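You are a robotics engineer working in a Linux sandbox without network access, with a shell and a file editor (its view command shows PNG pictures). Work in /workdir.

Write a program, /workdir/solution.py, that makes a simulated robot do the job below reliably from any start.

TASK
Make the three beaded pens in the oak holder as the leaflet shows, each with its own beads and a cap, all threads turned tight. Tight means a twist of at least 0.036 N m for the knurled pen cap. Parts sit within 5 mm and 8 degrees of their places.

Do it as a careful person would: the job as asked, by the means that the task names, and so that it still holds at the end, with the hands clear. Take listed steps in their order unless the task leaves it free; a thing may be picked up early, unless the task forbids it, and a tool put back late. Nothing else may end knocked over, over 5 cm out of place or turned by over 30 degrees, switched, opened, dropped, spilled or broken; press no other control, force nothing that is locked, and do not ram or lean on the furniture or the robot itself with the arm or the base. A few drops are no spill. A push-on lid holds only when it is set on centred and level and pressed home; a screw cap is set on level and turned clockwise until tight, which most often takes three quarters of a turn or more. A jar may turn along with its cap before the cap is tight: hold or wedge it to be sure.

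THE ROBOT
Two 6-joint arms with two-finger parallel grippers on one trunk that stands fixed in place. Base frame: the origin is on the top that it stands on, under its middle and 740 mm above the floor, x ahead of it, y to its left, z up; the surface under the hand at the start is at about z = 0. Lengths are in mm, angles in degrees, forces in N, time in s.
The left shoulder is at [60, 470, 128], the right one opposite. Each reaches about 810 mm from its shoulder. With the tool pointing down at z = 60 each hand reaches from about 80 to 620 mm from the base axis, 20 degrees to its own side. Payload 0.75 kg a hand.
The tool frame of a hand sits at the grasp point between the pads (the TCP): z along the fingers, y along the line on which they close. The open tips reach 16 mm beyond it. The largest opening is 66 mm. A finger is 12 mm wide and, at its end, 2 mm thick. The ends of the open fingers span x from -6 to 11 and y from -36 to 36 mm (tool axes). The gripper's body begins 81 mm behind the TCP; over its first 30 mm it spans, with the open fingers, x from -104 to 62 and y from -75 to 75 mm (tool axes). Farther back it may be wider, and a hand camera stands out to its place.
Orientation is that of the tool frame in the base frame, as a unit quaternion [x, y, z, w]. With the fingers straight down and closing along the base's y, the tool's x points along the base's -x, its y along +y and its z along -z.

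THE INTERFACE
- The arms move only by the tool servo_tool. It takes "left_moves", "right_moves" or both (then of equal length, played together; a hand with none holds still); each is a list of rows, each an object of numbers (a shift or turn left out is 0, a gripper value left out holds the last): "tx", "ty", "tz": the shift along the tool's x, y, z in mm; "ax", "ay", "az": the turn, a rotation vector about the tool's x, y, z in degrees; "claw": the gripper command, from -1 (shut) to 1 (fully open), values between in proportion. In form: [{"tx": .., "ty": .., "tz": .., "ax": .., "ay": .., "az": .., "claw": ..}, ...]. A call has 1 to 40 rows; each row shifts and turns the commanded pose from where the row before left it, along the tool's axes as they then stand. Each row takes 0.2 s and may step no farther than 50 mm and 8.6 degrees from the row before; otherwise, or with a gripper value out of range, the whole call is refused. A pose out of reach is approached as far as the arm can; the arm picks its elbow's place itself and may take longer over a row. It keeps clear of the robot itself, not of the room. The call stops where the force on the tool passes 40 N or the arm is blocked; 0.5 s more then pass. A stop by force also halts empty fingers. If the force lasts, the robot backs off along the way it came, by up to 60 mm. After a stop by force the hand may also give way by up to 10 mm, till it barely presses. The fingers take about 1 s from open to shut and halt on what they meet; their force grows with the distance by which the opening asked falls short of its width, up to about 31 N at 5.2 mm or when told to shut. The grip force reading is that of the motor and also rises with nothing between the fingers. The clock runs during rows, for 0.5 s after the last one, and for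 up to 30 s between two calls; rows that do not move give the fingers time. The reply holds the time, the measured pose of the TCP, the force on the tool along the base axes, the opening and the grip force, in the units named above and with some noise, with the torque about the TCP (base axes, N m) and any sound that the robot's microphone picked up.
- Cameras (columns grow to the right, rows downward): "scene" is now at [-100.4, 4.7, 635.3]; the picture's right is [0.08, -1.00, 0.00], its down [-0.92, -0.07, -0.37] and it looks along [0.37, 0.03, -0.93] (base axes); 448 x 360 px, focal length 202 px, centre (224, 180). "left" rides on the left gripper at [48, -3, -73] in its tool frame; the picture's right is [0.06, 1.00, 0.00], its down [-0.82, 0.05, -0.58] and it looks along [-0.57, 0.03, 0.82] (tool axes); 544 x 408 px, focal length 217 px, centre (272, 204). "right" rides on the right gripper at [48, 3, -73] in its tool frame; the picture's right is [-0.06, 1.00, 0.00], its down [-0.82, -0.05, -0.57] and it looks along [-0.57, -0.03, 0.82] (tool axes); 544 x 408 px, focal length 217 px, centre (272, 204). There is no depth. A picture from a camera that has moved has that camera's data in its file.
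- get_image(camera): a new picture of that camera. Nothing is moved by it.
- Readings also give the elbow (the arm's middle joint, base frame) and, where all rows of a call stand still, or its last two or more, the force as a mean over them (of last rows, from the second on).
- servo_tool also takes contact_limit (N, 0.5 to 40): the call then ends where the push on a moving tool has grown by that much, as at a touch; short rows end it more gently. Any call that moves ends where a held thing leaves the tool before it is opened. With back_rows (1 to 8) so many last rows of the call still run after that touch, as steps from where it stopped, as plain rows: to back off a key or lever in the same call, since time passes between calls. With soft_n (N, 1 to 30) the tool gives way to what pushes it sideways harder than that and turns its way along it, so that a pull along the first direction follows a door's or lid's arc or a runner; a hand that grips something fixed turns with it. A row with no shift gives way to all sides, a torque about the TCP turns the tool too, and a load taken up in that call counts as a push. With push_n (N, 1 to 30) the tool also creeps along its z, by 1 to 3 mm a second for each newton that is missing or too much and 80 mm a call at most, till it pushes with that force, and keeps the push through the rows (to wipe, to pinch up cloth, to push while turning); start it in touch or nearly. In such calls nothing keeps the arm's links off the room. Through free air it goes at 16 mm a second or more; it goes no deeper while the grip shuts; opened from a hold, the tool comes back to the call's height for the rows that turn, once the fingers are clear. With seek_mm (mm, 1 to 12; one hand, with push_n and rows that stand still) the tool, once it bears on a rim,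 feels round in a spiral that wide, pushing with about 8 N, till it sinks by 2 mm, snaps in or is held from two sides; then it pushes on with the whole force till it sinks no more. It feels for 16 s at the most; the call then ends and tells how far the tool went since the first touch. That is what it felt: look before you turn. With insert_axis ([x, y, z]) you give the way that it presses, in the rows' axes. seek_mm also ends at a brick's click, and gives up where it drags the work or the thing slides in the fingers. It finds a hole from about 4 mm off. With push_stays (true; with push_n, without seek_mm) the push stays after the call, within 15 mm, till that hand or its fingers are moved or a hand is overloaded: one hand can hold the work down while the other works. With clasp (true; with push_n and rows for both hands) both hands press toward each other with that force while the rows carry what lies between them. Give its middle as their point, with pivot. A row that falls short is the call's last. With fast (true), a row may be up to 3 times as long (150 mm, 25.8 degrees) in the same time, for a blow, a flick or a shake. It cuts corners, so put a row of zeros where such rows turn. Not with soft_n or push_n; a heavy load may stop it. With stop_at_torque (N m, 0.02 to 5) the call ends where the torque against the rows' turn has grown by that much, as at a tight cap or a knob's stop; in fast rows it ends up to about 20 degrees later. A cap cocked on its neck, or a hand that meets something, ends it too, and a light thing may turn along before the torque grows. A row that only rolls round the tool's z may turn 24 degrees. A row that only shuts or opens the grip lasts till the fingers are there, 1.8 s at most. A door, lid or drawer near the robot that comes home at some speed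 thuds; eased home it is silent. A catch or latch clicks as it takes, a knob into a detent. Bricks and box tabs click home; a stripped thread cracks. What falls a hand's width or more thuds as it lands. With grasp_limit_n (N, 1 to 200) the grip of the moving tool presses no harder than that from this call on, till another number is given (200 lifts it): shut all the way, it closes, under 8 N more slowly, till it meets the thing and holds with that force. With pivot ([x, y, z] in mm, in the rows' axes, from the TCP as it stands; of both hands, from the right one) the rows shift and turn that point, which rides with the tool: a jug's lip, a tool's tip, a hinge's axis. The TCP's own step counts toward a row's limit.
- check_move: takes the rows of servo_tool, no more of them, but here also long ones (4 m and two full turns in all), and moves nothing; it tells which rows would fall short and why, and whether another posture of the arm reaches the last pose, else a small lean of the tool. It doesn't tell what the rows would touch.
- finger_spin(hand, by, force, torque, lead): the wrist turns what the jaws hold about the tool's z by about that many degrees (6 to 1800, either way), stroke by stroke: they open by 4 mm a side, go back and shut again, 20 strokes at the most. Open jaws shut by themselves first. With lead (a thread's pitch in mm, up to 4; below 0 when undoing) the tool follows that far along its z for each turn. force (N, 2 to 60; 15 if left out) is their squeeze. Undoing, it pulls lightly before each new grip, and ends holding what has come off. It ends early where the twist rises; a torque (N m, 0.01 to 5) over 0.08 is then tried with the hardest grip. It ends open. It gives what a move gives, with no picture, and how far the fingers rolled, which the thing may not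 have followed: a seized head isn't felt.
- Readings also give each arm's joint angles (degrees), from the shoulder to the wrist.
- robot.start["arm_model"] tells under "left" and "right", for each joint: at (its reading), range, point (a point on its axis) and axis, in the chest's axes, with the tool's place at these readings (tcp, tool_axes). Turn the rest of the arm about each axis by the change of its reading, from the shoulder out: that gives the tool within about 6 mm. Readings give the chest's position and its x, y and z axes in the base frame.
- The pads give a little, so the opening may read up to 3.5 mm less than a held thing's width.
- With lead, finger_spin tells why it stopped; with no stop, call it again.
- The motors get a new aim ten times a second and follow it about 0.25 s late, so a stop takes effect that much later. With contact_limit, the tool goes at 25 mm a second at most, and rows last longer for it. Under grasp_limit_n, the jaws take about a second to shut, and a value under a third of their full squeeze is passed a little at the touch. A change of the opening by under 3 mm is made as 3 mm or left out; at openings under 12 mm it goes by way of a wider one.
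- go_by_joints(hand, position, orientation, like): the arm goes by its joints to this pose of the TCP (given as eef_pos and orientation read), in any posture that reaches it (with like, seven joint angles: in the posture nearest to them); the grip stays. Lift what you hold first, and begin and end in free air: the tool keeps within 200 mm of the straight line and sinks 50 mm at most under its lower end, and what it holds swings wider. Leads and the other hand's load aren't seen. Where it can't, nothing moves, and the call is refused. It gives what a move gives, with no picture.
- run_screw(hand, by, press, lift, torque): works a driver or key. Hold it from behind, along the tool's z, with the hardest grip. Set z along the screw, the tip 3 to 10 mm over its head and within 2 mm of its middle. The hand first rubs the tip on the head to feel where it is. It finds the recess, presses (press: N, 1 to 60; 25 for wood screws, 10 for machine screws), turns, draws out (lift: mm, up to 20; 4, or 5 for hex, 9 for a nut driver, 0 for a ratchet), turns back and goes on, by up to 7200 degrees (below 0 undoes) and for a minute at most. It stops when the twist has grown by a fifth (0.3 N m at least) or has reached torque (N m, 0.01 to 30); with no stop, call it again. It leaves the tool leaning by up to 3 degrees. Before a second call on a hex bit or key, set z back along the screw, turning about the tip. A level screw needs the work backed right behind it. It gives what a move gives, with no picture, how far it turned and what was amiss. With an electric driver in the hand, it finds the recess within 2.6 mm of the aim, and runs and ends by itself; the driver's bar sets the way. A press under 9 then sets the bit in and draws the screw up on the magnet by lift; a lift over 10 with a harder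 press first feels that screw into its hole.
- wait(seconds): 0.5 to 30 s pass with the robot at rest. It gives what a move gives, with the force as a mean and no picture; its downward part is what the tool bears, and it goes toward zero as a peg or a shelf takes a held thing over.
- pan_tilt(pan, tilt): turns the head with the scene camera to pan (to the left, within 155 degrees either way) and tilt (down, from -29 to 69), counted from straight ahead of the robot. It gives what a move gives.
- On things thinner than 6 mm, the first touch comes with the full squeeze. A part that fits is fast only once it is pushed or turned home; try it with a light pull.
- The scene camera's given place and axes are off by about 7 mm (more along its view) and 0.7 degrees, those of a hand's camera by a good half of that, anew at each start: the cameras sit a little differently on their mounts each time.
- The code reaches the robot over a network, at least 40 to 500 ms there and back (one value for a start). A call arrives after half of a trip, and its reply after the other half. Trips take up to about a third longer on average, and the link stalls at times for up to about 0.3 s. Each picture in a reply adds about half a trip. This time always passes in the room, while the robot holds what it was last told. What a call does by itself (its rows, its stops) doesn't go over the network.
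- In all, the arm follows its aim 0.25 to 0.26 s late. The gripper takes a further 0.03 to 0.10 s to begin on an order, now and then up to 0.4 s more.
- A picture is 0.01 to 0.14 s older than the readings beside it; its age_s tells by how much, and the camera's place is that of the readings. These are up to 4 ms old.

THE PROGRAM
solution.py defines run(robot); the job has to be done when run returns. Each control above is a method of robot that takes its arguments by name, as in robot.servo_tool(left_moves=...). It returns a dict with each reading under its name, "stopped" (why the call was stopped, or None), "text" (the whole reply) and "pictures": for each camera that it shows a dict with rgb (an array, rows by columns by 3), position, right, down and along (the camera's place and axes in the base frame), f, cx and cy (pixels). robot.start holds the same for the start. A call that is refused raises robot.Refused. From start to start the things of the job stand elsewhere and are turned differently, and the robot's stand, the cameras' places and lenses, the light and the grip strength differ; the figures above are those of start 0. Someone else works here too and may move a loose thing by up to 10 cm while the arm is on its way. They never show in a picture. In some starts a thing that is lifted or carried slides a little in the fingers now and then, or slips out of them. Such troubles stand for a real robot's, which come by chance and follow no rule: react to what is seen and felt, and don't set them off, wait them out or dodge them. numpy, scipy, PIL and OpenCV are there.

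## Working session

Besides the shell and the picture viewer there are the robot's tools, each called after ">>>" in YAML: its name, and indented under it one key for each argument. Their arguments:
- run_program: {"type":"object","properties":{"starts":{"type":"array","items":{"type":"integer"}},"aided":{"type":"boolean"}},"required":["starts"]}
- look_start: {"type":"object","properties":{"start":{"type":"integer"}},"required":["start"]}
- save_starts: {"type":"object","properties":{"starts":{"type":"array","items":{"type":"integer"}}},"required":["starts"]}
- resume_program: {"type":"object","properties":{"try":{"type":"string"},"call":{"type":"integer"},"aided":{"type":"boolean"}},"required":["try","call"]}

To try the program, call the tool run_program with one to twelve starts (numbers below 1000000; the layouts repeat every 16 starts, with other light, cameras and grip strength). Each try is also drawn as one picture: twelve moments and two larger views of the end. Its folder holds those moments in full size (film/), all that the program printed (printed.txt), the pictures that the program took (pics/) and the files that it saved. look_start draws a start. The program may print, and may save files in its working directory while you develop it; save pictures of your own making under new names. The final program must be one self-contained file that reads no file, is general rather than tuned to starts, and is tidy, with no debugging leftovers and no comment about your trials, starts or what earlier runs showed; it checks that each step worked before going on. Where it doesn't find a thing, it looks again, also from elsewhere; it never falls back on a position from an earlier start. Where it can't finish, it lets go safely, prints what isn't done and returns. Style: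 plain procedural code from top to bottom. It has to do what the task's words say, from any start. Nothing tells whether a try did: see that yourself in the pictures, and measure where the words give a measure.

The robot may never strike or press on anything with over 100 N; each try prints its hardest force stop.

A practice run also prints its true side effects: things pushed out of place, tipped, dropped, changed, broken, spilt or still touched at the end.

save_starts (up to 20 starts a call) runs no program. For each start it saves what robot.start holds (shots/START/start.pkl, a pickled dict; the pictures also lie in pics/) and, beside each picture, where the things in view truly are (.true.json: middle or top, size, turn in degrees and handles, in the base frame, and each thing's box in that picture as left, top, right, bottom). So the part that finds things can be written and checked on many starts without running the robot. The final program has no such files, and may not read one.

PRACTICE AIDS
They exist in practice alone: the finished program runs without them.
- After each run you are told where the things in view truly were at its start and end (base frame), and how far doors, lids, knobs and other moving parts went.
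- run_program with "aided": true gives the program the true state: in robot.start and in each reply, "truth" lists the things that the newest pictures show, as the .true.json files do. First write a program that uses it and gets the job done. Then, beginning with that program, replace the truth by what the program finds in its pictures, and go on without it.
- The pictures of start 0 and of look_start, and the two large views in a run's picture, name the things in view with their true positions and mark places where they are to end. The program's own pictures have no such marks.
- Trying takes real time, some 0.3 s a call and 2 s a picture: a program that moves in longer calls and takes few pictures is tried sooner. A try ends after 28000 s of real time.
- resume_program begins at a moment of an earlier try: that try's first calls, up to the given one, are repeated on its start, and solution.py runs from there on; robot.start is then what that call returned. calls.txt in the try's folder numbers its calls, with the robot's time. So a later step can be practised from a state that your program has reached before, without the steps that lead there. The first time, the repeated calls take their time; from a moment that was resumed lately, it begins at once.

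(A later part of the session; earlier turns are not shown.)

>>> run_program:
  starts: [48,49,50,51,52,53,54,55,56,57,58,59]
  aided: false

```text
start 48: the program ran to its end; ended at 1820 s after 971 calls; force stops 0; side effects: none; picture: runs/038_start48/film.png
truly, at the start (base frame, mm): oak pen holder middle [284.0, -17.0, 23.0], turned -175.0 degrees; pink pen blank middle [363.0, 225.0, 82.0], turned -94.0 degrees; purple round bead middle [323.0, -270.0, 16.0], turned 143.0 degrees; white cube bead middle [396.0, -215.0, 16.0], turned -116.0 degrees; teal pen blank middle [370.0, 345.0, 82.0], turned -94.0 degrees; yellow cube bead middle [422.0, -310.0, 16.0], turned -155.0 degrees; black round bead middle [377.0, -176.0, 16.0], turned -142.0 degrees; purple pen blank middle [366.0, 285.0, 82.0], turned -94.0 degrees; pink round bead middle [258.0, -182.0, 16.0], turned 67.0 degrees; blue cube bead middle [264.0, -127.0, 16.0], turned 49.0 degrees; brown round bead middle [305.0, -196.0, 16.0], turned -90.0 degrees; bead board middle [305.0, -224.0, 7.0], turned -90.0 degrees; brown round bead middle [375.0, -252.0, 16.0], turned -90.0 degrees; brown round bead middle [235.0, -251.0, 16.0], turned -90.0 degrees; beaded pen leaflet middle [563.0, -58.0, 133.0], turned -88.0 degrees; pen blank board middle [306.0, 289.0, 23.0], turned -94.0 degrees
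truly, at the end (base frame, mm): oak pen holder middle [285.0, -18.0, 23.0], turned -176.0 degrees; black round bead middle [284.0, -18.0, 130.0], turned 114.0 degrees; purple pen blank middle [224.0, -22.0, 74.0], turned 124.0 degrees; green faceted bead middle [224.0, -22.0, 98.0], turned -8.0 degrees; pink round bead middle [224.0, -22.0, 114.0], turned -94.0 degrees; blue cube bead middle [224.0, -22.0, 130.0], turned -104.0 degrees; knurled pen cap middle [284.0, -18.0, 146.0], turned 160.0 degrees; knurled pen cap middle [224.0, -22.0, 146.0], turned 79.0 degrees; yellow tie-dyed t-shirt middle [256.0, 571.0, 34.0], its own corners (two of the hem, then the upper outer ends) [[335.0, 579.0, 2.0], [264.0, 568.0, 1.0], [207.0, 669.0, 1.0], [310.0, 495.0, 1.0]], the middle of its top edge [168.0, 595.0, 8.0], 20% lying open; pen blank board middle [306.0, 289.0, 23.0], turned -94.0 degrees; brown round bead middle [375.0, -252.0, 16.0], turned -90.0 degrees; bead board middle [305.0, -224.0, 7.0], turned -90.0 degrees; brown round bead middle [305.0, -196.0, 16.0], turned -90.0 degrees
All three pens are beaded, and their caps are tight.

start 49: the program ran to its end; ended at 1910 s after 1013 calls; force stops 0; side effects: none; picture: runs/038_start49/film.png
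truly, at the start (base frame, mm): oak pen holder middle [346.0, 15.0, 23.0], turned 55.0 degrees; pink pen blank middle [376.0, 210.0, 82.0], turned -94.0 degrees; purple round bead middle [263.0, -190.0, 16.0], turned 166.0 degrees; white cube bead middle [429.0, -155.0, 16.0], turned -153.0 degrees; teal pen blank middle [383.0, 329.0, 82.0], turned -94.0 degrees; yellow cube bead middle [413.0, -241.0, 16.0], turned -12.0 degrees; black round bead middle [367.0, -127.0, 16.0], turned -100.0 degrees; purple pen blank middle [379.0, 269.0, 82.0], turned -94.0 degrees; pink round bead middle [283.0, -281.0, 16.0], turned 62.0 degrees; brown round bead middle [301.0, -203.0, 16.0], turned -89.0 degrees; bead board middle [301.0, -230.0, 7.0], turned -89.0 degrees; brown round bead middle [372.0, -256.0, 16.0], turned -89.0 degrees; pen blank board middle [320.0, 273.0, 23.0], turned -94.0 degrees; brown round bead middle [232.0, -260.0, 16.0], turned -89.0 degrees; beaded pen leaflet middle [570.0, 25.0, 133.0], turned -90.0 degrees
truly, at the end (base frame, mm): oak pen holder middle [346.0, 15.0, 23.0], turned 55.0 degrees; pink pen blank middle [311.0, -33.0, 74.0], turned 27.0 degrees; teal pen blank middle [346.0, 15.0, 74.0], turned -176.0 degrees; yellow cube bead middle [346.0, 15.0, 98.0], turned -63.0 degrees; red faceted bead middle [347.0, 15.0, 114.0], turned 7.0 degrees; black round bead middle [347.0, 15.0, 130.0], turned 162.0 degrees; green faceted bead middle [380.0, 63.0, 98.0], turned -126.0 degrees; pink round bead middle [379.0, 63.0, 114.0], turned -158.0 degrees; blue cube bead middle [379.0, 62.0, 130.0], turned -73.0 degrees; knurled pen cap middle [378.0, 62.0, 146.0], turned 164.0 degrees; knurled pen cap middle [348.0, 15.0, 146.0], turned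 15.0 degrees; yellow tie-dyed t-shirt middle [256.0, 571.0, 34.0], its own corners (two of the hem, then the upper outer ends) [[336.0, 579.0, 2.0], [264.0, 568.0, 1.0], [207.0, 669.0, 1.0], [311.0, 495.0, 1.0]], the middle of its top edge [168.0, 595.0, 8.0], 20% lying open; pen blank board middle [319.0, 274.0, 23.0], turned -94.0 degrees; brown round bead middle [373.0, -255.0, 16.0], turned -89.0 degrees; bead board middle [302.0, -230.0, 7.0], turned -89.0 degrees; brown round bead middle [302.0, -202.0, 16.0], turned -89.0 degrees
All three pens are beaded, and their caps are tight.

start 50: the program ran to its end; ended at 2221 s after 1055 calls; force stops 0; side effects: none; picture: runs/038_start50/film.png
truly, at the start (base frame, mm): oak pen holder middle [271.0, -31.0, 23.0], turned 177.0 degrees; pink pen blank middle [417.0, 193.0, 82.0], turned -88.0 degrees; purple round bead middle [343.0, -153.0, 8.0], turned 42.0 degrees; white cube bead middle [454.0, -275.0, 16.0], turned -60.0 degrees; orange faceted bead middle [253.0, -262.0, 16.0], turned 1.0 degrees; teal pen blank middle [413.0, 313.0, 82.0], turned -88.0 degrees; black round bead middle [449.0, -180.0, 16.0], turned -155.0 degrees; purple pen blank middle [415.0, 253.0, 82.0], turned -88.0 degrees; pink round bead middle [321.0, -328.0, 16.0], turned -54.0 degrees; blue cube bead middle [392.0, -224.0, 16.0], turned -49.0 degrees; knurled pen cap middle [254.0, 242.0, 16.0], turned 16.0 degrees; knurled pen cap middle [258.0, 178.0, 16.0], turned -34.0 degrees; pen blank board middle [355.0, 251.0, 23.0], turned -88.0 degrees; brown round bead middle [345.0, -252.0, 16.0], turned -90.0 degrees; bead board middle [345.0, -280.0, 7.0], turned -90.0 degrees; brown round bead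 middle [275.0, -307.0, 16.0], turned -90.0 degrees
truly, at the end (base frame, mm): oak pen holder middle [272.0, -32.0, 23.0], turned 177.0 degrees; black round bead middle [272.0, -33.0, 130.0], turned 147.0 degrees; purple pen blank middle [212.0, -29.0, 74.0], turned 99.0 degrees; green faceted bead middle [211.0, -29.0, 98.0], turned 138.0 degrees; pink round bead middle [211.0, -29.0, 114.0], turned 147.0 degrees; blue cube bead middle [211.0, -29.0, 130.0], turned -132.0 degrees; knurled pen cap middle [272.0, -32.0, 146.0], turned -155.0 degrees; knurled pen cap middle [210.0, -29.0, 146.0], turned 22.0 degrees; yellow tie-dyed t-shirt middle [306.0, 521.0, 34.0], its own corners (two of the hem, then the upper outer ends) [[386.0, 529.0, 2.0], [314.0, 518.0, 1.0], [257.0, 619.0, 1.0], [361.0, 445.0, 1.0]], the middle of its top edge [218.0, 545.0, 8.0], 20% lying open; brown round bead middle [276.0, -313.0, 16.0], turned -89.0 degrees; brown round bead middle [416.0, -311.0, 16.0], turned -89.0 degrees; bead board middle [345.0, -284.0, 7.0], turned -89.0 degrees; brown round bead middle [345.0, -257.0, 16.0], turned -89.0 degrees; pen blank board middle [355.0, 251.0, 23.0], turned -88.0 degrees
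no pink part was found
All three pens are beaded, and their caps are tight.

start 51: the program ran to its end; ended at 2087 s after 1036 calls; force stops 0; side effects: none; picture: runs/038_start51/film.png
truly, at the start (base frame, mm): oak pen holder middle [321.0, 45.0, 23.0], turned 169.0 degrees; pink pen blank middle [360.0, 243.0, 82.0], turned -84.0 degrees; purple round bead middle [242.0, -133.0, 16.0], turned -162.0 degrees; white cube bead middle [248.0, -314.0, 16.0], turned 16.0 degrees; teal pen blank middle [347.0, 362.0, 82.0], turned -84.0 degrees; yellow cube bead middle [411.0, -264.0, 16.0], turned 22.0 degrees; black round bead middle [377.0, -121.0, 16.0], turned -15.0 degrees; purple pen blank middle [354.0, 303.0, 82.0], turned -84.0 degrees; pink round bead middle [296.0, -349.0, 8.0], turned 165.0 degrees; blue cube bead middle [392.0, -208.0, 16.0], turned 12.0 degrees; brown round bead middle [279.0, -184.0, 16.0], turned -84.0 degrees; brown round bead middle [355.0, -231.0, 16.0], turned -84.0 degrees; bead board middle [282.0, -211.0, 7.0], turned -84.0 degrees; beaded pen leaflet middle [570.0, 25.0, 133.0], turned -90.0 degrees; pen blank board middle [294.0, 296.0, 23.0], turned -84.0 degrees
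truly, at the end (base frame, mm): oak pen holder middle [322.0, 47.0, 23.0], turned 170.0 degrees; pink pen blank middle [381.0, 36.0, 74.0], turned -52.0 degrees; purple round bead middle [381.0, 37.0, 98.0], turned -90.0 degrees; white cube bead middle [381.0, 37.0, 114.0], turned -153.0 degrees; orange faceted bead middle [381.0, 37.0, 130.0], turned -95.0 degrees; teal pen blank middle [322.0, 47.0, 74.0], turned -134.0 degrees; yellow cube bead middle [322.0, 47.0, 98.0], turned 58.0 degrees; red faceted bead middle [322.0, 47.0, 114.0], turned 86.0 degrees; black round bead middle [322.0, 47.0, 130.0], turned -82.0 degrees; purple pen blank middle [262.0, 58.0, 74.0], turned 65.0 degrees; green faceted bead middle [262.0, 59.0, 98.0], turned 17.0 degrees; pink round bead middle [261.0, 59.0, 114.0], turned 61.0 degrees; blue cube bead middle [262.0, 59.0, 130.0], turned 100.0 degrees; knurled pen cap middle [381.0, 36.0, 146.0], turned -11.0 degrees; knurled pen cap middle [261.0, 59.0, 146.0], turned -113.0 degrees; knurled pen cap middle [322.0, 47.0, 146.0], turned 159.0 degrees
the left arm was stopped: out of reach
the left arm was stopped: out of reach
All three pens are beaded, and their caps are tight.

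start 52: the program ran to its end; ended at 2176 s after 1030 calls; force stops 0; side effects: none; picture: runs/038_start52/film.png
truly, at the start (base frame, mm): oak pen holder middle [380.0, 20.0, 23.0], turned 155.0 degrees; pink pen blank middle [422.0, 208.0, 82.0], turned -88.0 degrees; purple round bead middle [407.0, -222.0, 16.0], turned -78.0 degrees; orange faceted bead middle [233.0, -278.0, 16.0], turned 1.0 degrees; teal pen blank middle [418.0, 328.0, 82.0], turned -88.0 degrees; yellow cube bead middle [456.0, -174.0, 16.0], turned -64.0 degrees; black round bead middle [505.0, -141.0, 8.0], turned 76.0 degrees; purple pen blank middle [420.0, 268.0, 82.0], turned -88.0 degrees; pink round bead middle [315.0, -314.0, 16.0], turned 46.0 degrees; knurled pen cap middle [255.0, 305.0, 16.0], turned 176.0 degrees; brown round bead middle [345.0, -203.0, 16.0], turned -90.0 degrees; pen blank board middle [360.0, 265.0, 23.0], turned -88.0 degrees; bead board middle [345.0, -230.0, 7.0], turned -90.0 degrees; brown round bead middle [275.0, -258.0, 16.0], turned -90.0 degrees; brown round bead middle [415.0, -258.0, 16.0], turned -90.0 degrees; beaded pen leaflet middle [618.0, 4.0, 133.0], turned -89.0 degrees
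truly, at the end (base frame, mm): oak pen holder middle [380.0, 20.0, 23.0], turned 155.0 degrees; pink pen blank middle [434.0, -5.0, 74.0], turned 3.0 degrees; purple round bead middle [434.0, -6.0, 98.0], turned -55.0 degrees; white cube bead middle [434.0, -6.0, 114.0], turned 37.0 degrees; orange faceted bead middle [434.0, -6.0, 130.0], turned 136.0 degrees; teal pen blank middle [380.0, 20.0, 74.0], turned -59.0 degrees; yellow cube bead middle [380.0, 21.0, 98.0], turned -163.0 degrees; red faceted bead middle [380.0, 21.0, 114.0], turned 44.0 degrees; black round bead middle [380.0, 20.0, 130.0], turned 1.0 degrees; purple pen blank middle [326.0, 46.0, 74.0], turned 138.0 degrees; green faceted bead middle [326.0, 45.0, 98.0], turned 165.0 degrees; pink round bead middle [327.0, 45.0, 114.0], turned 41.0 degrees; blue cube bead middle [327.0, 45.0, 130.0], turned -102.0 degrees; knurled pen cap middle [380.0, 20.0, 146.0], turned 148.0 degrees; knurled pen cap middle [327.0, 45.0, 146.0], turned -87.0 degrees; yellow tie-dyed t-shirt middle [306.0, 571.0, 34.0], its own corners (two of the hem, then the upper outer ends) [[386.0, 579.0, 2.0], [314.0, 568.0, 1.0], [257.0, 669.0, 1.0], [361.0, 495.0, 1.0]], the middle of its top edge [218.0, 595.0, 8.0], 20% lying open
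All three pens are beaded, and their caps are tight.

start 53: the program ran to its end; ended at 2956 s after 1549 calls; force stops 0; side effects: none; picture: runs/038_start53/film.png
truly, at the start (base frame, mm): oak pen holder middle [333.0, -11.0, 23.0], turned -41.0 degrees; pink pen blank middle [423.0, 175.0, 82.0], turned -91.0 degrees; purple round bead middle [397.0, -200.0, 16.0], turned -137.0 degrees; white cube bead middle [303.0, -215.0, 16.0], turned -114.0 degrees; orange faceted bead middle [240.0, -365.0, 16.0], turned 80.0 degrees; teal pen blank middle [425.0, 295.0, 82.0], turned -91.0 degrees; yellow cube bead middle [483.0, -247.0, 8.0], turned 152.0 degrees; black round bead middle [380.0, -295.0, 16.0], turned -123.0 degrees; purple pen blank middle [424.0, 235.0, 82.0], turned -91.0 degrees; green faceted bead middle [122.0, -348.0, 8.0], turned -100.0 degrees; pink round bead middle [261.0, -132.0, 8.0], turned -12.0 degrees; knurled pen cap middle [269.0, 157.0, 16.0], turned -144.0 degrees; knurled pen cap middle [244.0, 265.0, 16.0], turned -156.0 degrees; brown round bead middle [345.0, -253.0, 16.0], turned -90.0 degrees; bead board middle [345.0, -280.0, 7.0], turned -90.0 degrees; pen blank board middle [364.0, 236.0, 23.0], turned -91.0 degrees
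truly, at the end (base frame, mm): oak pen holder middle [331.0, -11.0, 23.0], turned -40.0 degrees; pink pen blank middle [285.0, 29.0, 74.0], turned 19.0 degrees; purple round bead middle [285.0, 29.0, 98.0], turned 129.0 degrees; white cube bead middle [286.0, 29.0, 114.0], turned 72.0 degrees; orange faceted bead middle [286.0, 30.0, 130.0], turned -139.0 degrees; teal pen blank middle [331.0, -11.0, 74.0], turned -113.0 degrees; yellow cube bead middle [331.0, -11.0, 98.0], turned 177.0 degrees; red faceted bead middle [331.0, -11.0, 114.0], turned -25.0 degrees; black round bead middle [331.0, -11.0, 130.0], turned -98.0 degrees; purple pen blank middle [377.0, -50.0, 74.0], turned 46.0 degrees; green faceted bead middle [377.0, -49.0, 98.0], turned 11.0 degrees; pink round bead middle [377.0, -49.0, 114.0], turned -164.0 degrees; blue cube bead middle [377.0, -49.0, 130.0], turned 104.0 degrees; knurled pen cap middle [377.0, -49.0, 146.0], turned 158.0 degrees; knurled pen cap middle [285.0, 30.0, 146.0], turned -8.0 degrees; yellow tie-dyed t-shirt middle [306.0, 521.0, 34.0], its own corners (two of the hem, then the upper outer ends) [[386.0, 529.0, 2.0], [314.0, 518.0, 1.0], [257.0, 619.0, 1.0], [361.0, 445.0, 1.0]], the middle of its top edge [218.0, 545.0, 8.0], 20% lying open
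no orange part was found
the right hand has no proper hold of its part
the cap of the pink pen is not there
the right hand has no proper hold of its part
the right hand has no proper hold of its part
All three pens are beaded, and their caps are tight.

start 54: the program ran to its end; ended at 2215 s after 1039 calls; force stops 0; side effects: none; picture: runs/038_start54/film.png
truly, at the start (base frame, mm): oak pen holder middle [370.0, -7.0, 23.0], turned 61.0 degrees; pink pen blank middle [405.0, 170.0, 82.0], turned -90.0 degrees; purple round bead middle [431.0, -232.0, 16.0], turned -55.0 degrees; white cube bead middle [302.0, -212.0, 16.0], turned 147.0 degrees; orange faceted bead middle [172.0, -268.0, 8.0], turned -25.0 degrees; teal pen blank middle [405.0, 290.0, 82.0], turned -90.0 degrees; red faceted bead middle [194.0, -384.0, 9.0], turned -85.0 degrees; black round bead middle [464.0, -270.0, 16.0], turned 28.0 degrees; purple pen blank middle [405.0, 230.0, 82.0], turned -90.0 degrees; green faceted bead middle [184.0, -220.0, 8.0], turned 94.0 degrees; blue cube bead middle [385.0, -150.0, 8.0], turned -34.0 degrees; knurled pen cap middle [246.0, 306.0, 16.0], turned 118.0 degrees; knurled pen cap middle [211.0, 348.0, 8.0], turned 74.0 degrees; pen blank board middle [345.0, 230.0, 23.0], turned -90.0 degrees; brown round bead middle [345.0, -252.0, 16.0], turned -90.0 degrees; bead board middle [345.0, -280.0, 7.0], turned -90.0 degrees
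truly, at the end (base frame, mm): oak pen holder middle [371.0, -7.0, 23.0], turned 62.0 degrees; pink pen blank middle [342.0, -60.0, 74.0], turned -144.0 degrees; teal pen blank middle [371.0, -7.0, 74.0], turned -62.0 degrees; yellow cube bead middle [371.0, -8.0, 98.0], turned 6.0 degrees; red faceted bead middle [371.0, -7.0, 114.0], turned -146.0 degrees; black round bead middle [370.0, -7.0, 130.0], turned 42.0 degrees; green faceted bead middle [400.0, 46.0, 98.0], turned 134.0 degrees; pink round bead middle [400.0, 45.0, 114.0], turned -145.0 degrees; blue cube bead middle [400.0, 45.0, 130.0], turned -22.0 degrees; knurled pen cap middle [371.0, -7.0, 146.0], turned 66.0 degrees; knurled pen cap middle [399.0, 46.0, 146.0], turned 142.0 degrees; yellow tie-dyed t-shirt middle [306.0, 521.0, 34.0], its own corners (two of the hem, then the upper outer ends) [[385.0, 529.0, 2.0], [314.0, 518.0, 1.0], [257.0, 619.0, 1.0], [360.0, 445.0, 1.0]], the middle of its top edge [218.0, 545.0, 8.0], 20% lying open; brown round bead middle [275.0, -308.0, 16.0], turned -90.0 degrees; brown round bead middle [415.0, -308.0, 16.0], turned -90.0 degrees; bead board middle [345.0, -280.0, 7.0], turned -90.0 degrees; brown round bead middle [345.0, -253.0, 16.0], turned -90.0 degrees
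the right hand has no way to [ 193. -381.    8.]
the right hand has no way to [ 193. -381.    8.]
All three pens are beaded, and their caps are tight.

start 55: the program ran to its end; ended at 2238 s after 1138 calls; force stops 0; side effects: none; picture: runs/038_start55/film.png
truly, at the start (base frame, mm): oak pen holder middle [314.0, -65.0, 23.0], turned -160.0 degrees; pink pen blank middle [426.0, 136.0, 82.0], turned -92.0 degrees; purple round bead middle [437.0, -156.0, 8.0], turned -58.0 degrees; white cube bead middle [387.0, -188.0, 16.0], turned -24.0 degrees; teal pen blank middle [430.0, 256.0, 82.0], turned -92.0 degrees; yellow cube bead middle [495.0, -361.0, 8.0], turned 74.0 degrees; black round bead middle [469.0, -266.0, 16.0], turned -173.0 degrees; purple pen blank middle [428.0, 196.0, 82.0], turned -92.0 degrees; green faceted bead middle [268.0, -433.0, 8.0], turned -63.0 degrees; blue cube bead middle [311.0, -236.0, 16.0], turned 174.0 degrees; knurled pen cap middle [241.0, 156.0, 16.0], turned -106.0 degrees; knurled pen cap middle [282.0, 164.0, 16.0], turned -141.0 degrees; knurled pen cap middle [241.0, 281.0, 16.0], turned 69.0 degrees; brown round bead middle [345.0, -252.0, 16.0], turned -90.0 degrees; pen blank board middle [368.0, 198.0, 23.0], turned -92.0 degrees; brown round bead middle [275.0, -307.0, 16.0], turned -90.0 degrees
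truly, at the end (base frame, mm): oak pen holder middle [314.0, -66.0, 23.0], turned -159.0 degrees; pink pen blank middle [370.0, -44.0, 74.0], turned 43.0 degrees; purple round bead middle [371.0, -44.0, 98.0], turned 168.0 degrees; white cube bead middle [370.0, -44.0, 114.0], turned 32.0 degrees; orange faceted bead middle [370.0, -44.0, 130.0], turned 171.0 degrees; teal pen blank middle [315.0, -65.0, 74.0], turned -144.0 degrees; yellow cube bead middle [316.0, -65.0, 98.0], turned -10.0 degrees; red faceted bead middle [316.0, -65.0, 114.0], turned -72.0 degrees; black round bead middle [316.0, -65.0, 130.0], turned 177.0 degrees; purple pen blank middle [259.0, -89.0, 74.0], turned 105.0 degrees; green faceted bead middle [259.0, -89.0, 98.0], turned 2.0 degrees; pink round bead middle [259.0, -89.0, 114.0], turned -105.0 degrees; blue cube bead middle [260.0, -90.0, 130.0], turned 54.0 degrees; knurled pen cap middle [370.0, -44.0, 146.0], turned -132.0 degrees; knurled pen cap middle [316.0, -64.0, 146.0], turned 126.0 degrees; knurled pen cap middle [260.0, -90.0, 146.0], turned 167.0 degrees
the right arm was stopped: stopped in row 18 (right hand): the held thing left the tool; the commanded pose is now the measured one
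All three pens are beaded, and their caps are tight.

start 56: the program ran to its end; ended at 2264 s after 1136 calls; force stops 0; side effects: none; picture: runs/038_start56/film.png
truly, at the start (base frame, mm): oak pen holder middle [283.0, 47.0, 23.0], turned -174.0 degrees; pink pen blank middle [408.0, 272.0, 82.0], turned -93.0 degrees; purple round bead middle [374.0, -353.0, 9.0], turned -143.0 degrees; white cube bead middle [390.0, -254.0, 16.0], turned -7.0 degrees; teal pen blank middle [415.0, 392.0, 82.0], turned -93.0 degrees; yellow cube bead middle [306.0, -176.0, 16.0], turned 166.0 degrees; black round bead middle [458.0, -147.0, 16.0], turned -2.0 degrees; purple pen blank middle [412.0, 332.0, 82.0], turned -93.0 degrees; pink round bead middle [416.0, -110.0, 16.0], turned -131.0 degrees; blue cube bead middle [322.0, -312.0, 8.0], turned -90.0 degrees; knurled pen cap middle [263.0, 260.0, 16.0], turned 10.0 degrees; brown round bead middle [345.0, -152.0, 16.0], turned -90.0 degrees; bead board middle [345.0, -180.0, 7.0], turned -90.0 degrees; brown round bead middle [275.0, -207.0, 16.0], turned -90.0 degrees; brown round bead middle [415.0, -207.0, 16.0], turned -90.0 degrees; beaded pen leaflet middle [620.0, 75.0, 133.0], turned -90.0 degrees
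truly, at the end (base frame, mm): oak pen holder middle [282.0, 46.0, 23.0], turned -173.0 degrees; purple pen blank middle [223.0, 39.0, 74.0], turned 89.0 degrees; green faceted bead middle [223.0, 39.0, 98.0], turned -62.0 degrees; pink round bead middle [223.0, 39.0, 114.0], turned -143.0 degrees; blue cube bead middle [223.0, 39.0, 130.0], turned -66.0 degrees; knurled pen cap middle [223.0, 39.0, 146.0], turned 111.0 degrees; knurled pen cap middle [281.0, 44.0, 146.0], turned -26.0 degrees; pen blank board middle [351.0, 336.0, 23.0], turned -93.0 degrees; yellow tie-dyed t-shirt middle [306.0, 621.0, 34.0], its own corners (two of the hem, then the upper outer ends) [[385.0, 629.0, 2.0], [314.0, 618.0, 1.0], [257.0, 719.0, 1.0], [360.0, 545.0, 1.0]], the middle of its top edge [218.0, 645.0, 8.0], 20% lying open; brown round bead middle [274.0, -209.0, 16.0], turned -90.0 degrees; brown round bead middle [414.0, -209.0, 16.0], turned -90.0 degrees; bead board middle [344.0, -181.0, 7.0], turned -90.0 degrees; brown round bead middle [344.0, -154.0, 16.0], turned -90.0 degrees
no purple part was found
All three pens are beaded, and their caps are tight.

start 57: the program ran to its end; ended at 2106 s after 1000 calls; force stops 0; side effects: none; picture: runs/038_start57/film.png
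truly, at the start (base frame, mm): oak pen holder middle [283.0, -85.0, 23.0], turned 26.0 degrees; pink pen blank middle [405.0, 120.0, 82.0], turned -90.0 degrees; purple round bead middle [343.0, -436.0, 16.0], turned -73.0 degrees; white cube bead middle [379.0, -392.0, 16.0], turned 64.0 degrees; teal pen blank middle [405.0, 240.0, 82.0], turned -90.0 degrees; yellow cube bead middle [312.0, -294.0, 16.0], turned 175.0 degrees; red faceted bead middle [246.0, -399.0, 16.0], turned -13.0 degrees; black round bead middle [469.0, -425.0, 16.0], turned 80.0 degrees; purple pen blank middle [405.0, 180.0, 82.0], turned -90.0 degrees; green faceted bead middle [280.0, -473.0, 8.0], turned 164.0 degrees; blue cube bead middle [498.0, -368.0, 8.0], turned -101.0 degrees; knurled pen cap middle [242.0, 192.0, 16.0], turned -19.0 degrees; knurled pen cap middle [243.0, 131.0, 16.0], turned -39.0 degrees; brown round bead middle [415.0, -358.0, 16.0], turned -90.0 degrees; brown round bead middle [345.0, -303.0, 16.0], turned -90.0 degrees; brown round bead middle [275.0, -358.0, 16.0], turned -90.0 degrees
truly, at the end (base frame, mm): oak pen holder middle [283.0, -86.0, 23.0], turned 26.0 degrees; pink pen blank middle [229.0, -112.0, 74.0], turned 146.0 degrees; purple round bead middle [228.0, -113.0, 98.0], turned 34.0 degrees; white cube bead middle [228.0, -112.0, 114.0], turned 32.0 degrees; orange faceted bead middle [228.0, -112.0, 130.0], turned 57.0 degrees; teal pen blank middle [283.0, -85.0, 74.0], turned 122.0 degrees; yellow cube bead middle [283.0, -84.0, 98.0], turned 32.0 degrees; red faceted bead middle [283.0, -84.0, 114.0], turned 99.0 degrees; black round bead middle [283.0, -84.0, 130.0], turned 34.0 degrees; purple pen blank middle [337.0,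 -59.0, 74.0], turned 167.0 degrees; green faceted bead middle [336.0, -59.0, 98.0], turned 28.0 degrees; pink round bead middle [336.0, -59.0, 114.0], turned -32.0 degrees; blue cube bead middle [337.0, -59.0, 130.0], turned -105.0 degrees; knurled pen cap middle [336.0, -59.0, 146.0], turned -132.0 degrees; knurled pen cap middle [283.0, -83.0, 146.0], turned 65.0 degrees; knurled pen cap middle [229.0, -112.0, 146.0], turned -128.0 degrees
the right arm was stopped: out of reach
All three pens are beaded, and their caps are tight.

start 58: the program ran to its end; ended at 3249 s after 1764 calls; force stops 0; side effects: none; picture: runs/038_start58/film.png
truly, at the start (base frame, mm): oak pen holder middle [258.0, 94.0, 23.0], turned -139.0 degrees; pink pen blank middle [374.0, 295.0, 82.0], turned -90.0 degrees; purple round bead middle [295.0, -207.0, 16.0], turned -90.0 degrees; white cube bead middle [420.0, -192.0, 16.0], turned 130.0 degrees; teal pen blank middle [375.0, 415.0, 82.0], turned -90.0 degrees; yellow cube bead middle [267.0, -267.0, 16.0], turned 103.0 degrees; red faceted bead middle [79.0, -264.0, 8.0], turned -159.0 degrees; black round bead middle [270.0, -113.0, 16.0], turned 163.0 degrees; purple pen blank middle [375.0, 355.0, 82.0], turned -90.0 degrees; pink round bead middle [358.0, -300.0, 8.0], turned -138.0 degrees; blue cube bead middle [401.0, -146.0, 16.0], turned 29.0 degrees; knurled pen cap middle [201.0, 340.0, 16.0], turned -64.0 degrees; knurled pen cap middle [215.0, 435.0, 16.0], turned -147.0 degrees; brown round bead middle [295.0, -152.0, 16.0], turned -90.0 degrees; brown round bead middle [365.0, -207.0, 16.0], turned -90.0 degrees; bead board middle [295.0, -180.0, 7.0], turned -90.0 degrees
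truly, at the end (base frame, mm): oak pen holder middle [272.0, 109.0, 23.0], turned -139.0 degrees; purple round bead middle [316.0, 147.0, 98.0], turned 31.0 degrees; white cube bead middle [316.0, 147.0, 114.0], turned 94.0 degrees; orange faceted bead middle [316.0, 147.0, 130.0], turned 80.0 degrees; teal pen blank middle [272.0, 109.0, 74.0], turned 162.0 degrees; yellow cube bead middle [272.0, 109.0, 98.0], turned -63.0 degrees; red faceted bead middle [271.0, 110.0, 114.0], turned -4.0 degrees; black round bead middle [271.0, 110.0, 130.0], turned -62.0 degrees; purple pen blank middle [226.0, 70.0, 74.0], turned -119.0 degrees; green faceted bead middle [226.0, 70.0, 98.0], turned -10.0 degrees; blue cube bead middle [226.0, 70.0, 130.0], turned -162.0 degrees; knurled pen cap middle [168.0, 315.0, 8.0], turned -75.0 degrees; knurled pen cap middle [290.0, 123.0, 52.0], turned -45.0 degrees; knurled pen cap middle [315.0, 147.0, 146.0], turned 56.0 degrees; pen blank board middle [315.0, 355.0, 23.0], turned -90.0 degrees; yellow tie-dyed t-shirt middle [256.0, 621.0, 34.0], its own corners (two of the hem, then the upper outer ends) [[335.0, 629.0, 2.0], [264.0, 618.0, 1.0], [207.0, 719.0, 1.0], [310.0, 545.0, 1.0]], the middle of its top edge [168.0, 645.0, 8.0], 20% lying open
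the teal pen was not found
the left hand has no way to [338. 598.  82.]
the cap did not stay on the pink pen
the left hand has no way to [280. 120.  53.]
the left hand has no way to [280. 120.  53.]
the left hand has no way to [280. 120.  53.]
the left hand has no way to [280. 120.  53.]
the left hand has no way to [280. 120.  53.]
the left hand has no way to [280. 120.  53.]
the left hand has no way to [279. 121.  53.]
the left hand has no way to [279. 121.  53.]
the cap part does not go onto the rod
the right hand has no way to [306. 146. 143.]
the left hand has no way to [280. 121.  53.]
the left hand has no way to [280. 121.  53.]
the left hand has no way to [280. 121.  53.]
the left hand has no way to [280. 121.  53.]
the left hand has no way to [280. 120.  53.]
the left hand has no way to [280. 120.  53.]
the left hand has no way to [280. 120.  53.]
the left hand has no way to [280. 121.  53.]
the left hand does not get to its place
the right hand has no way to [307. 147. 143.]
Stopped: six tries have failed. Not done: cap tight on the pink pen; cap tight on the teal pen; cap tight on the purple pen.

start 59: the program ran to its end; ended at 2174 s after 1082 calls; force stops 0; side effects: none; picture: runs/038_start59/film.png
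truly, at the start (base frame, mm): oak pen holder middle [300.0, 75.0, 23.0], turned -58.0 degrees; pink pen blank middle [405.0, 270.0, 82.0], turned -90.0 degrees; purple round bead middle [470.0, -203.0, 16.0], turned 73.0 degrees; white cube bead middle [442.0, -138.0, 16.0], turned 52.0 degrees; teal pen blank middle [405.0, 390.0, 82.0], turned -90.0 degrees; yellow cube bead middle [432.0, -61.0, 8.0], turned -86.0 degrees; red faceted bead middle [220.0, -134.0, 16.0], turned 31.0 degrees; black round bead middle [305.0, -98.0, 16.0], turned 1.0 degrees; purple pen blank middle [405.0, 330.0, 82.0], turned -90.0 degrees; green faceted bead middle [244.0, -260.0, 16.0], turned -155.0 degrees; pink round bead middle [328.0, -316.0, 8.0], turned 127.0 degrees; blue cube bead middle [458.0, -267.0, 16.0], turned -55.0 degrees; knurled pen cap middle [284.0, 266.0, 16.0], turned -121.0 degrees; knurled pen cap middle [238.0, 301.0, 16.0], turned 92.0 degrees; brown round bead middle [345.0, -152.0, 16.0], turned -90.0 degrees; bead board middle [345.0, -180.0, 7.0], turned -90.0 degrees
truly, at the end (base frame, mm): oak pen holder middle [301.0, 74.0, 23.0], turned -58.0 degrees; pink pen blank middle [269.0, 125.0, 74.0], turned 33.0 degrees; purple round bead middle [268.0, 125.0, 98.0], turned -43.0 degrees; white cube bead middle [268.0, 125.0, 114.0], turned -13.0 degrees; orange faceted bead middle [268.0, 125.0, 130.0], turned -104.0 degrees; red faceted bead middle [302.0, 74.0, 114.0], turned -5.0 degrees; black round bead middle [302.0, 74.0, 130.0], turned 113.0 degrees; green faceted bead middle [332.0, 23.0, 98.0], turned -153.0 degrees; pink round bead middle [332.0, 23.0, 114.0], turned 26.0 degrees; blue cube bead middle [332.0, 23.0, 130.0],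 turned -17.0 degrees; knurled pen cap middle [301.0, 74.0, 146.0], turned 20.0 degrees; knurled pen cap middle [269.0, 125.0, 146.0], turned -17.0 degrees; knurled pen cap middle [332.0, 23.0, 146.0], turned 80.0 degrees; pen blank board middle [343.0, 331.0, 23.0], turned -90.0 degrees; yellow tie-dyed t-shirt middle [306.0, 621.0, 34.0], its own corners (two of the hem, then the upper outer ends) [[386.0, 629.0, 2.0], [314.0, 618.0, 1.0], [257.0, 719.0, 1.0], [361.0, 545.0, 1.0]], the middle of its top edge [218.0, 645.0, 8.0], 20% lying open; brown round bead middle [274.0, -208.0, 16.0], turned -90.0 degrees
All three pens are beaded, and their caps are tight.
```

View /workdir/runs/038_start58/film.png

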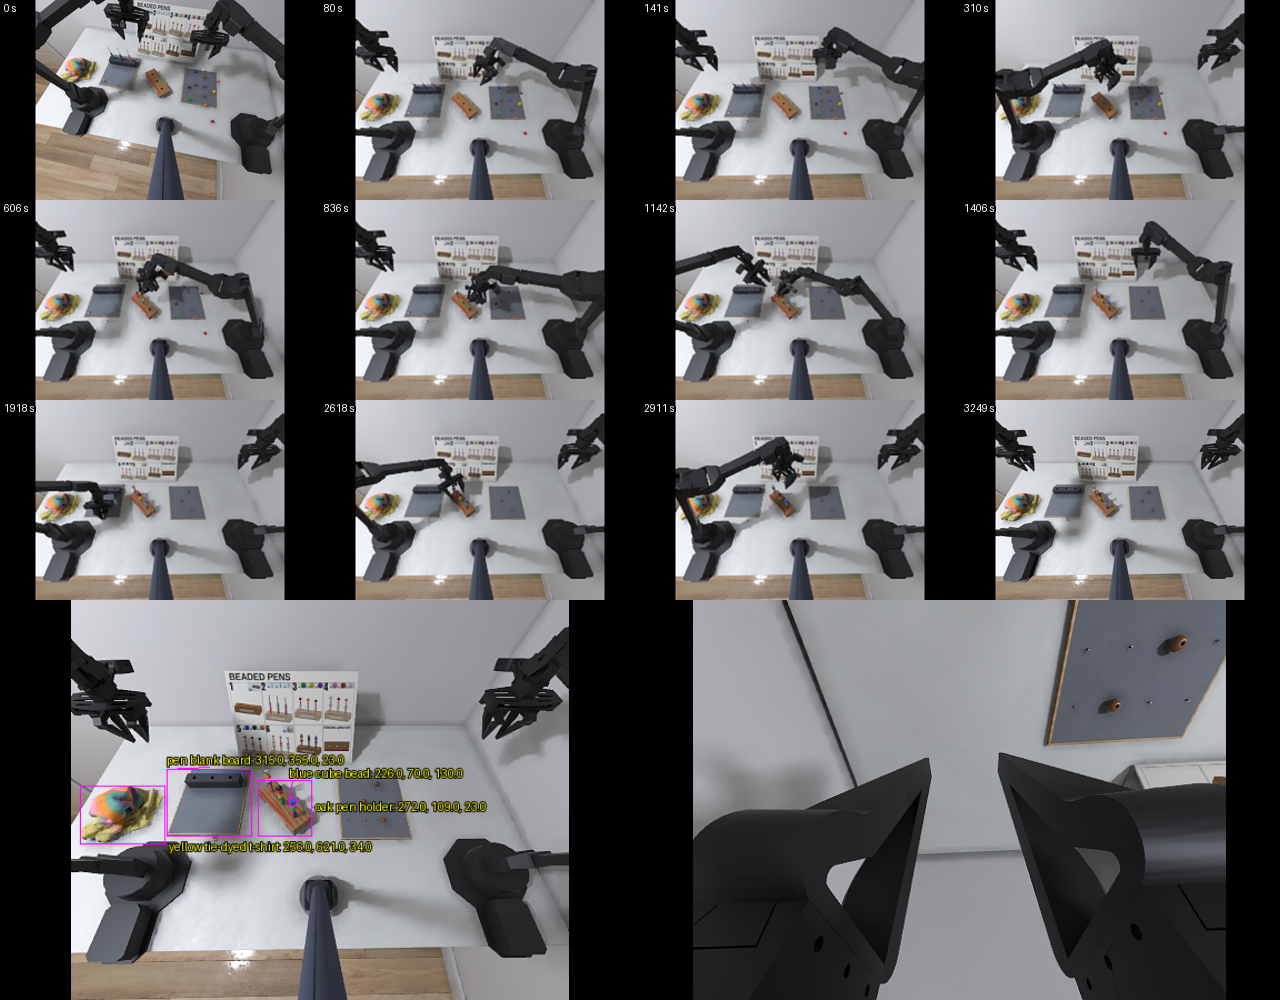

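```bash
cd /workdir; ls runs/038_start58 runs/038_start58/film; ls runs/038_start58/pics | wc -l; ls runs/038_start58/pics | head; head -5 runs/038_start58/calls.txt | cut -c1-300; cat runs/038_start58/printed.txt | head -40
```

```text
runs/038_start58:
calls.txt
film
film.png
pics
printed.txt
solution.py

runs/038_start58/film:
00_0s.png
01_80s.png
02_141s.png
03_310s.png
04_606s.png
05_836s.png
06_1142s.png
07_1406s.png
08_1918s.png
09_2618s.png
10_2911s.png
11_3249s.png
934
000_left.json
000_left.png
000_right.json
000_right.png
000_scene.json
000_scene.png
007_scene.json
007_scene.png
011_left.json
011_left.png
1 0.9 s go_by_joints
2 1.7 s go_by_joints
3 4.5 s servo_tool
4 8.2 s servo_tool
5 9.3 s pan_tilt
the teal pen was not found
the left hand has no way to [338. 598.  82.]
the cap did not stay on the pink pen
the left hand has no way to [280. 120.  53.]
the left hand has no way to [280. 120.  53.]
the left hand has no way to [280. 120.  53.]
the left hand has no way to [280. 120.  53.]
the left hand has no way to [280. 120.  53.]
the left hand has no way to [280. 120.  53.]
the left hand has no way to [279. 121.  53.]
the left hand has no way to [279. 121.  53.]
the cap part does not go onto the rod
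the right hand has no way to [306. 146. 143.]
the left hand has no way to [280. 121.  53.]
the left hand has no way to [280. 121.  53.]
the left hand has no way to [280. 121.  53.]
the left hand has no way to [280. 121.  53.]
the left hand has no way to [280. 120.  53.]
the left hand has no way to [280. 120.  53.]
the left hand has no way to [280. 120.  53.]
the left hand has no way to [280. 121.  53.]
the left hand does not get to its place
the right hand has no way to [307. 147. 143.]
Stopped: six tries have failed. Not done: cap tight on the pink pen; cap tight on the teal pen; cap tight on the purple pen.
```

```bash
cd /workdir; awk '$2>1040 && $2<1260' runs/038_start58/calls.txt | awk '{printf "%s:%s:%s ", $1,$2,$4} END {print ""}'; cat mont.py; cat runs/038_start58/pics/011_left.json
```

```text
657:1041.2:servo_tool 658:1042.4:servo_tool 659:1043.2:go_by_joints 660:1044.3:servo_tool 661:1044.4:get_image 662:1045.6:servo_tool 663:1045.7:get_image 664:1046.9:servo_tool 665:1046.9:get_image 666:1052.2:servo_tool 667:1052.9:go_by_joints 668:1056.0:servo_tool 669:1056.0:get_image 670:1057.8:servo_tool 671:1057.9:get_image 672:1059.1:servo_tool 673:1059.2:get_image 674:1061.1:servo_tool 675:1061.1:get_image 676:1063.0:servo_tool 677:1064.4:servo_tool 678:1065.5:servo_tool 679:1070.5:servo_tool 680:1070.6:get_image 681:1072.2:servo_tool 682:1072.3:get_image 683:1074.5:servo_tool 684:1074.5:get_image 685:1076.8:servo_tool 686:1078.6:servo_tool 687:1080.5:servo_tool 688:1082.3:servo_tool 689:1084.0:servo_tool 690:1085.8:servo_tool 691:1087.6:servo_tool 692:1088.7:servo_tool 693:1089.9:servo_tool 694:1091.2:servo_tool 695:1092.1:servo_tool 696:1099.0:servo_tool 697:1099.0:get_image 698:1105.6:servo_tool 699:1107.1:servo_tool 700:1108.5:servo_tool 701:1109.6:servo_tool 702:1110.4:go_by_joints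 703:1111.8:servo_tool 704:1111.8:get_image 705:1113.1:servo_tool 706:1113.1:get_image 707:1114.3:servo_tool 708:1114.4:get_image 709:1115.3:go_by_joints 710:1119.1:servo_tool 711:1119.2:get_image 712:1124.2:servo_tool 713:1125.0:go_by_joints 714:1131.9:servo_tool 715:1133.0:servo_tool 716:1134.8:servo_tool 717:1136.2:servo_tool 718:1140.2:servo_tool 719:1140.3:get_image 720:1141.5:servo_tool 721:1141.6:get_image 722:1142.8:servo_tool 723:1142.8:get_image 724:1147.2:servo_tool 725:1149.0:servo_tool 726:1150.8:servo_tool 727:1152.1:servo_tool 728:1156.7:servo_tool 729:1158.1:servo_tool 730:1162.6:servo_tool 731:1164.4:servo_tool 732:1166.2:servo_tool 733:1167.5:servo_tool 734:1172.1:servo_tool 735:1173.5:servo_tool 736:1178.0:servo_tool 737:1179.8:servo_tool 738:1181.6:servo_tool 739:1183.0:servo_tool 740:1187.5:servo_tool 741:1188.9:servo_tool 742:1193.5:servo_tool 743:1195.3:servo_tool 744:1196.6:servo_tool 745:1201.2:servo_tool 746:1202.6:servo_tool 747:1207.1:servo_tool 748:1208.9:servo_tool 749:1210.3:servo_tool 750:1214.8:servo_tool 751:1216.2:servo_tool 752:1220.8:servo_tool 753:1222.5:servo_tool 754:1223.9:servo_tool 755:1228.5:servo_tool 756:1229.8:servo_tool 757:1234.4:servo_tool 758:1236.2:servo_tool 759:1237.6:servo_tool 760:1242.1:servo_tool 761:1243.5:servo_tool 762:1248.1:servo_tool 763:1249.8:servo_tool 764:1251.6:servo_tool 765:1253.0:servo_tool 766:1257.6:servo_tool 767:1259.0:servo_tool 
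import sys, cv2, numpy as np
def mont(files, out, cols, scale=1.0, rot=False, crop=None, label=True):
    ims=[]
    for f in files:
        im=cv2.imread(f) if isinstance(f,str) else f
        if crop: im=im[crop[1]:crop[3],crop[0]:crop[2]]
        if rot: im=im[::-1,::-1].copy()
        if scale!=1: im=cv2.resize(im,None,fx=scale,fy=scale,interpolation=cv2.INTER_CUBIC)
        if label and isinstance(f,str): cv2.putText(im,'/'.join(f.split('/')[-3:]).replace('/pics','')[-34:],(2,12),0,0.45,(0,255,255),1)
        ims.append(im)
    h=max(i.shape[0] for i in ims); w=max(i.shape[1] for i in ims)
    rows=(len(ims)+cols-1)//cols
    M=np.zeros((rows*h,cols*w,3),np.uint8)
    for k,i in enumerate(ims):
        M[k//cols*h:k//cols*h+i.shape[0],k%cols*w:k%cols*w+i.shape[1]]=i
    cv2.imwrite(out,M)
if __name__=='__main__':
    import argparse
    a=argparse.ArgumentParser(); a.add_argument('files',nargs='+'); a.add_argument('-o',default='tmp/m.png'); a.add_argument('-c',type=int,default=3); a.add_argument('-s',type=float,default=1); a.add_argument('-r',action='store_true'); a.add_argument('-k',type=int,nargs=4)
    a=a.parse_args(); mont(a.files,a.o,a.c,a.s,a.r,a.k)
{"position": [261.7, 107.6, 299.4], "right": [-0.5911, -0.8066, 0.0051], "down": [-0.7259, 0.5347, 0.4326], "along": [-0.3516, 0.2521, -0.9016], "f": 217.1, "cx": 272.0, "cy": 204.0, "age_s": 0.097}
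```

```bash
cd /workdir; awk '$2>1260 && $2<1620' runs/038_start58/calls.txt | awk '{printf "%s:%s:%s ", $1,$2,substr($4,1,3)} END {print ""}'; ls runs/038_start58/pics/*.png | awk -F/ '{print $NF}' | awk -F_ '$1>690 && $1<900' | tr '\n' ' '
```

```text
768:1263.6:ser 769:1265.3:ser 770:1267.1:ser 771:1268.5:ser 772:1273.1:ser 773:1274.4:ser 774:1279.0:ser 775:1280.8:ser 776:1282.1:ser 777:1286.7:ser 778:1288.1:ser 779:1292.7:ser 780:1294.5:ser 781:1296.3:ser 782:1297.7:ser 783:1302.2:ser 784:1303.6:ser 785:1308.2:ser 786:1309.9:ser 787:1311.3:ser 788:1315.9:ser 789:1317.2:ser 790:1321.9:ser 791:1323.7:ser 792:1325.0:ser 793:1329.6:ser 794:1331.0:ser 795:1335.5:ser 796:1336.9:ser 797:1338.1:ser 798:1341.7:ser 799:1343.0:ser 800:1344.2:ser 801:1345.0:go_ 802:1353.4:ser 803:1353.5:get 804:1355.1:ser 805:1355.1:get 806:1356.3:ser 807:1356.4:get 808:1365.1:ser 809:1366.3:ser 810:1367.1:go_ 811:1370.7:ser 812:1370.8:get 813:1372.6:ser 814:1372.7:get 815:1374.3:ser 816:1374.4:get 817:1382.0:ser 818:1382.1:get 819:1384.5:ser 820:1384.6:get 821:1391.7:ser 822:1391.7:get 823:1393.6:ser 824:1393.6:get 825:1395.5:ser 826:1395.5:get 827:1397.9:ser 828:1398.7:go_ 829:1402.1:ser 830:1402.2:get 831:1404.3:ser 832:1404.4:get 833:1406.2:ser 834:1406.3:get 835:1414.0:ser 836:1414.0:get 837:1416.7:ser 838:1416.7:get 839:1423.6:ser 840:1423.7:get 841:1425.5:ser 842:1425.6:get 843:1427.7:ser 844:1427.8:get 845:1430.2:ser 846:1431.0:go_ 847:1435.3:ser 848:1435.3:get 849:1445.5:go_ 850:1449.7:ser 851:1449.8:get 852:1451.2:ser 853:1451.2:get 854:1452.5:ser 855:1452.5:get 856:1457.2:ser 857:1457.3:get 858:1459.1:ser 859:1460.5:ser 860:1461.7:ser 861:1466.8:ser 862:1466.8:get 863:1469.1:ser 864:1469.1:get 865:1471.3:ser 866:1471.4:get 867:1473.7:ser 868:1475.5:ser 869:1477.2:ser 870:1479.0:ser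 871:1480.8:ser 872:1482.6:ser 873:1483.7:ser 874:1484.7:ser 875:1491.3:ser 876:1491.4:get 877:1498.0:ser 878:1498.8:ser 879:1501.3:ser 880:1501.3:get 881:1503.6:ser 882:1503.6:get 883:1505.8:ser 884:1505.9:get 885:1508.2:ser 886:1510.0:ser 887:1511.7:ser 888:1513.5:ser 889:1515.3:ser 890:1517.0:ser 891:1518.8:ser 892:1520.6:ser 893:1522.4:ser 894:1524.1:ser 895:1525.9:ser 896:1527.7:ser 897:1529.4:ser 898:1531.2:ser 899:1532.4:ser 900:1533.5:ser 901:1534.7:ser 902:1535.7:ser 903:1542.1:ser 904:1542.2:get 905:1548.6:ser 906:1549.7:ser 907:1550.9:ser 908:1550.9:get 909:1552.5:ser 910:1552.6:get 911:1554.8:ser 912:1554.9:get 913:1560.2:ser 914:1560.3:get 915:1561.6:ser 916:1561.6:get 917:1566.3:ser 918:1566.4:get 919:1568.4:ser 920:1568.5:get 921:1570.5:ser 922:1570.5:get 923:1572.8:ser 924:1574.6:ser 925:1576.4:ser 926:1578.1:ser 927:1579.9:ser 928:1581.7:ser 929:1583.4:ser 930:1585.2:ser 931:1587.0:ser 932:1588.7:ser 933:1590.7:ser 934:1592.5:ser 935:1594.2:ser 936:1596.0:ser 937:1597.9:ser 938:1599.8:ser 939:1601.0:ser 940:1602.0:ser 941:1608.4:ser 942:1608.5:get 943:1615.0:ser 944:1615.8:ser 945:1617.3:ser 946:1617.3:get 947:1619.5:ser 948:1619.6:get 
694_right.png 696_right.png 698_right.png 714_right.png 716_right.png 718_right.png 722_left.png 724_left.png 726_left.png 728_left.png 733_left.png 735_left.png 737_left.png 751_right.png 758_left.png 760_left.png 762_left.png 765_left.png 773_left.png 776_left.png 778_left.png 861_right.png 863_right.png 865_right.png 870_left.png 872_left.png 874_left.png 876_left.png 878_left.png 880_left.png 882_left.png 884_left.png 888_right.png 890_right.png 893_right.png 895_right.png 897_right.png 899_right.png 
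```

```bash
cd /workdir; P=runs/038_start58/pics; python mont.py $P/758_left.png $P/760_left.png $P/762_left.png $P/773_left.png $P/776_left.png $P/778_left.png $P/861_right.png $P/863_right.png $P/865_right.png -c 3 -s 0.85
```

```text
(no output)
```

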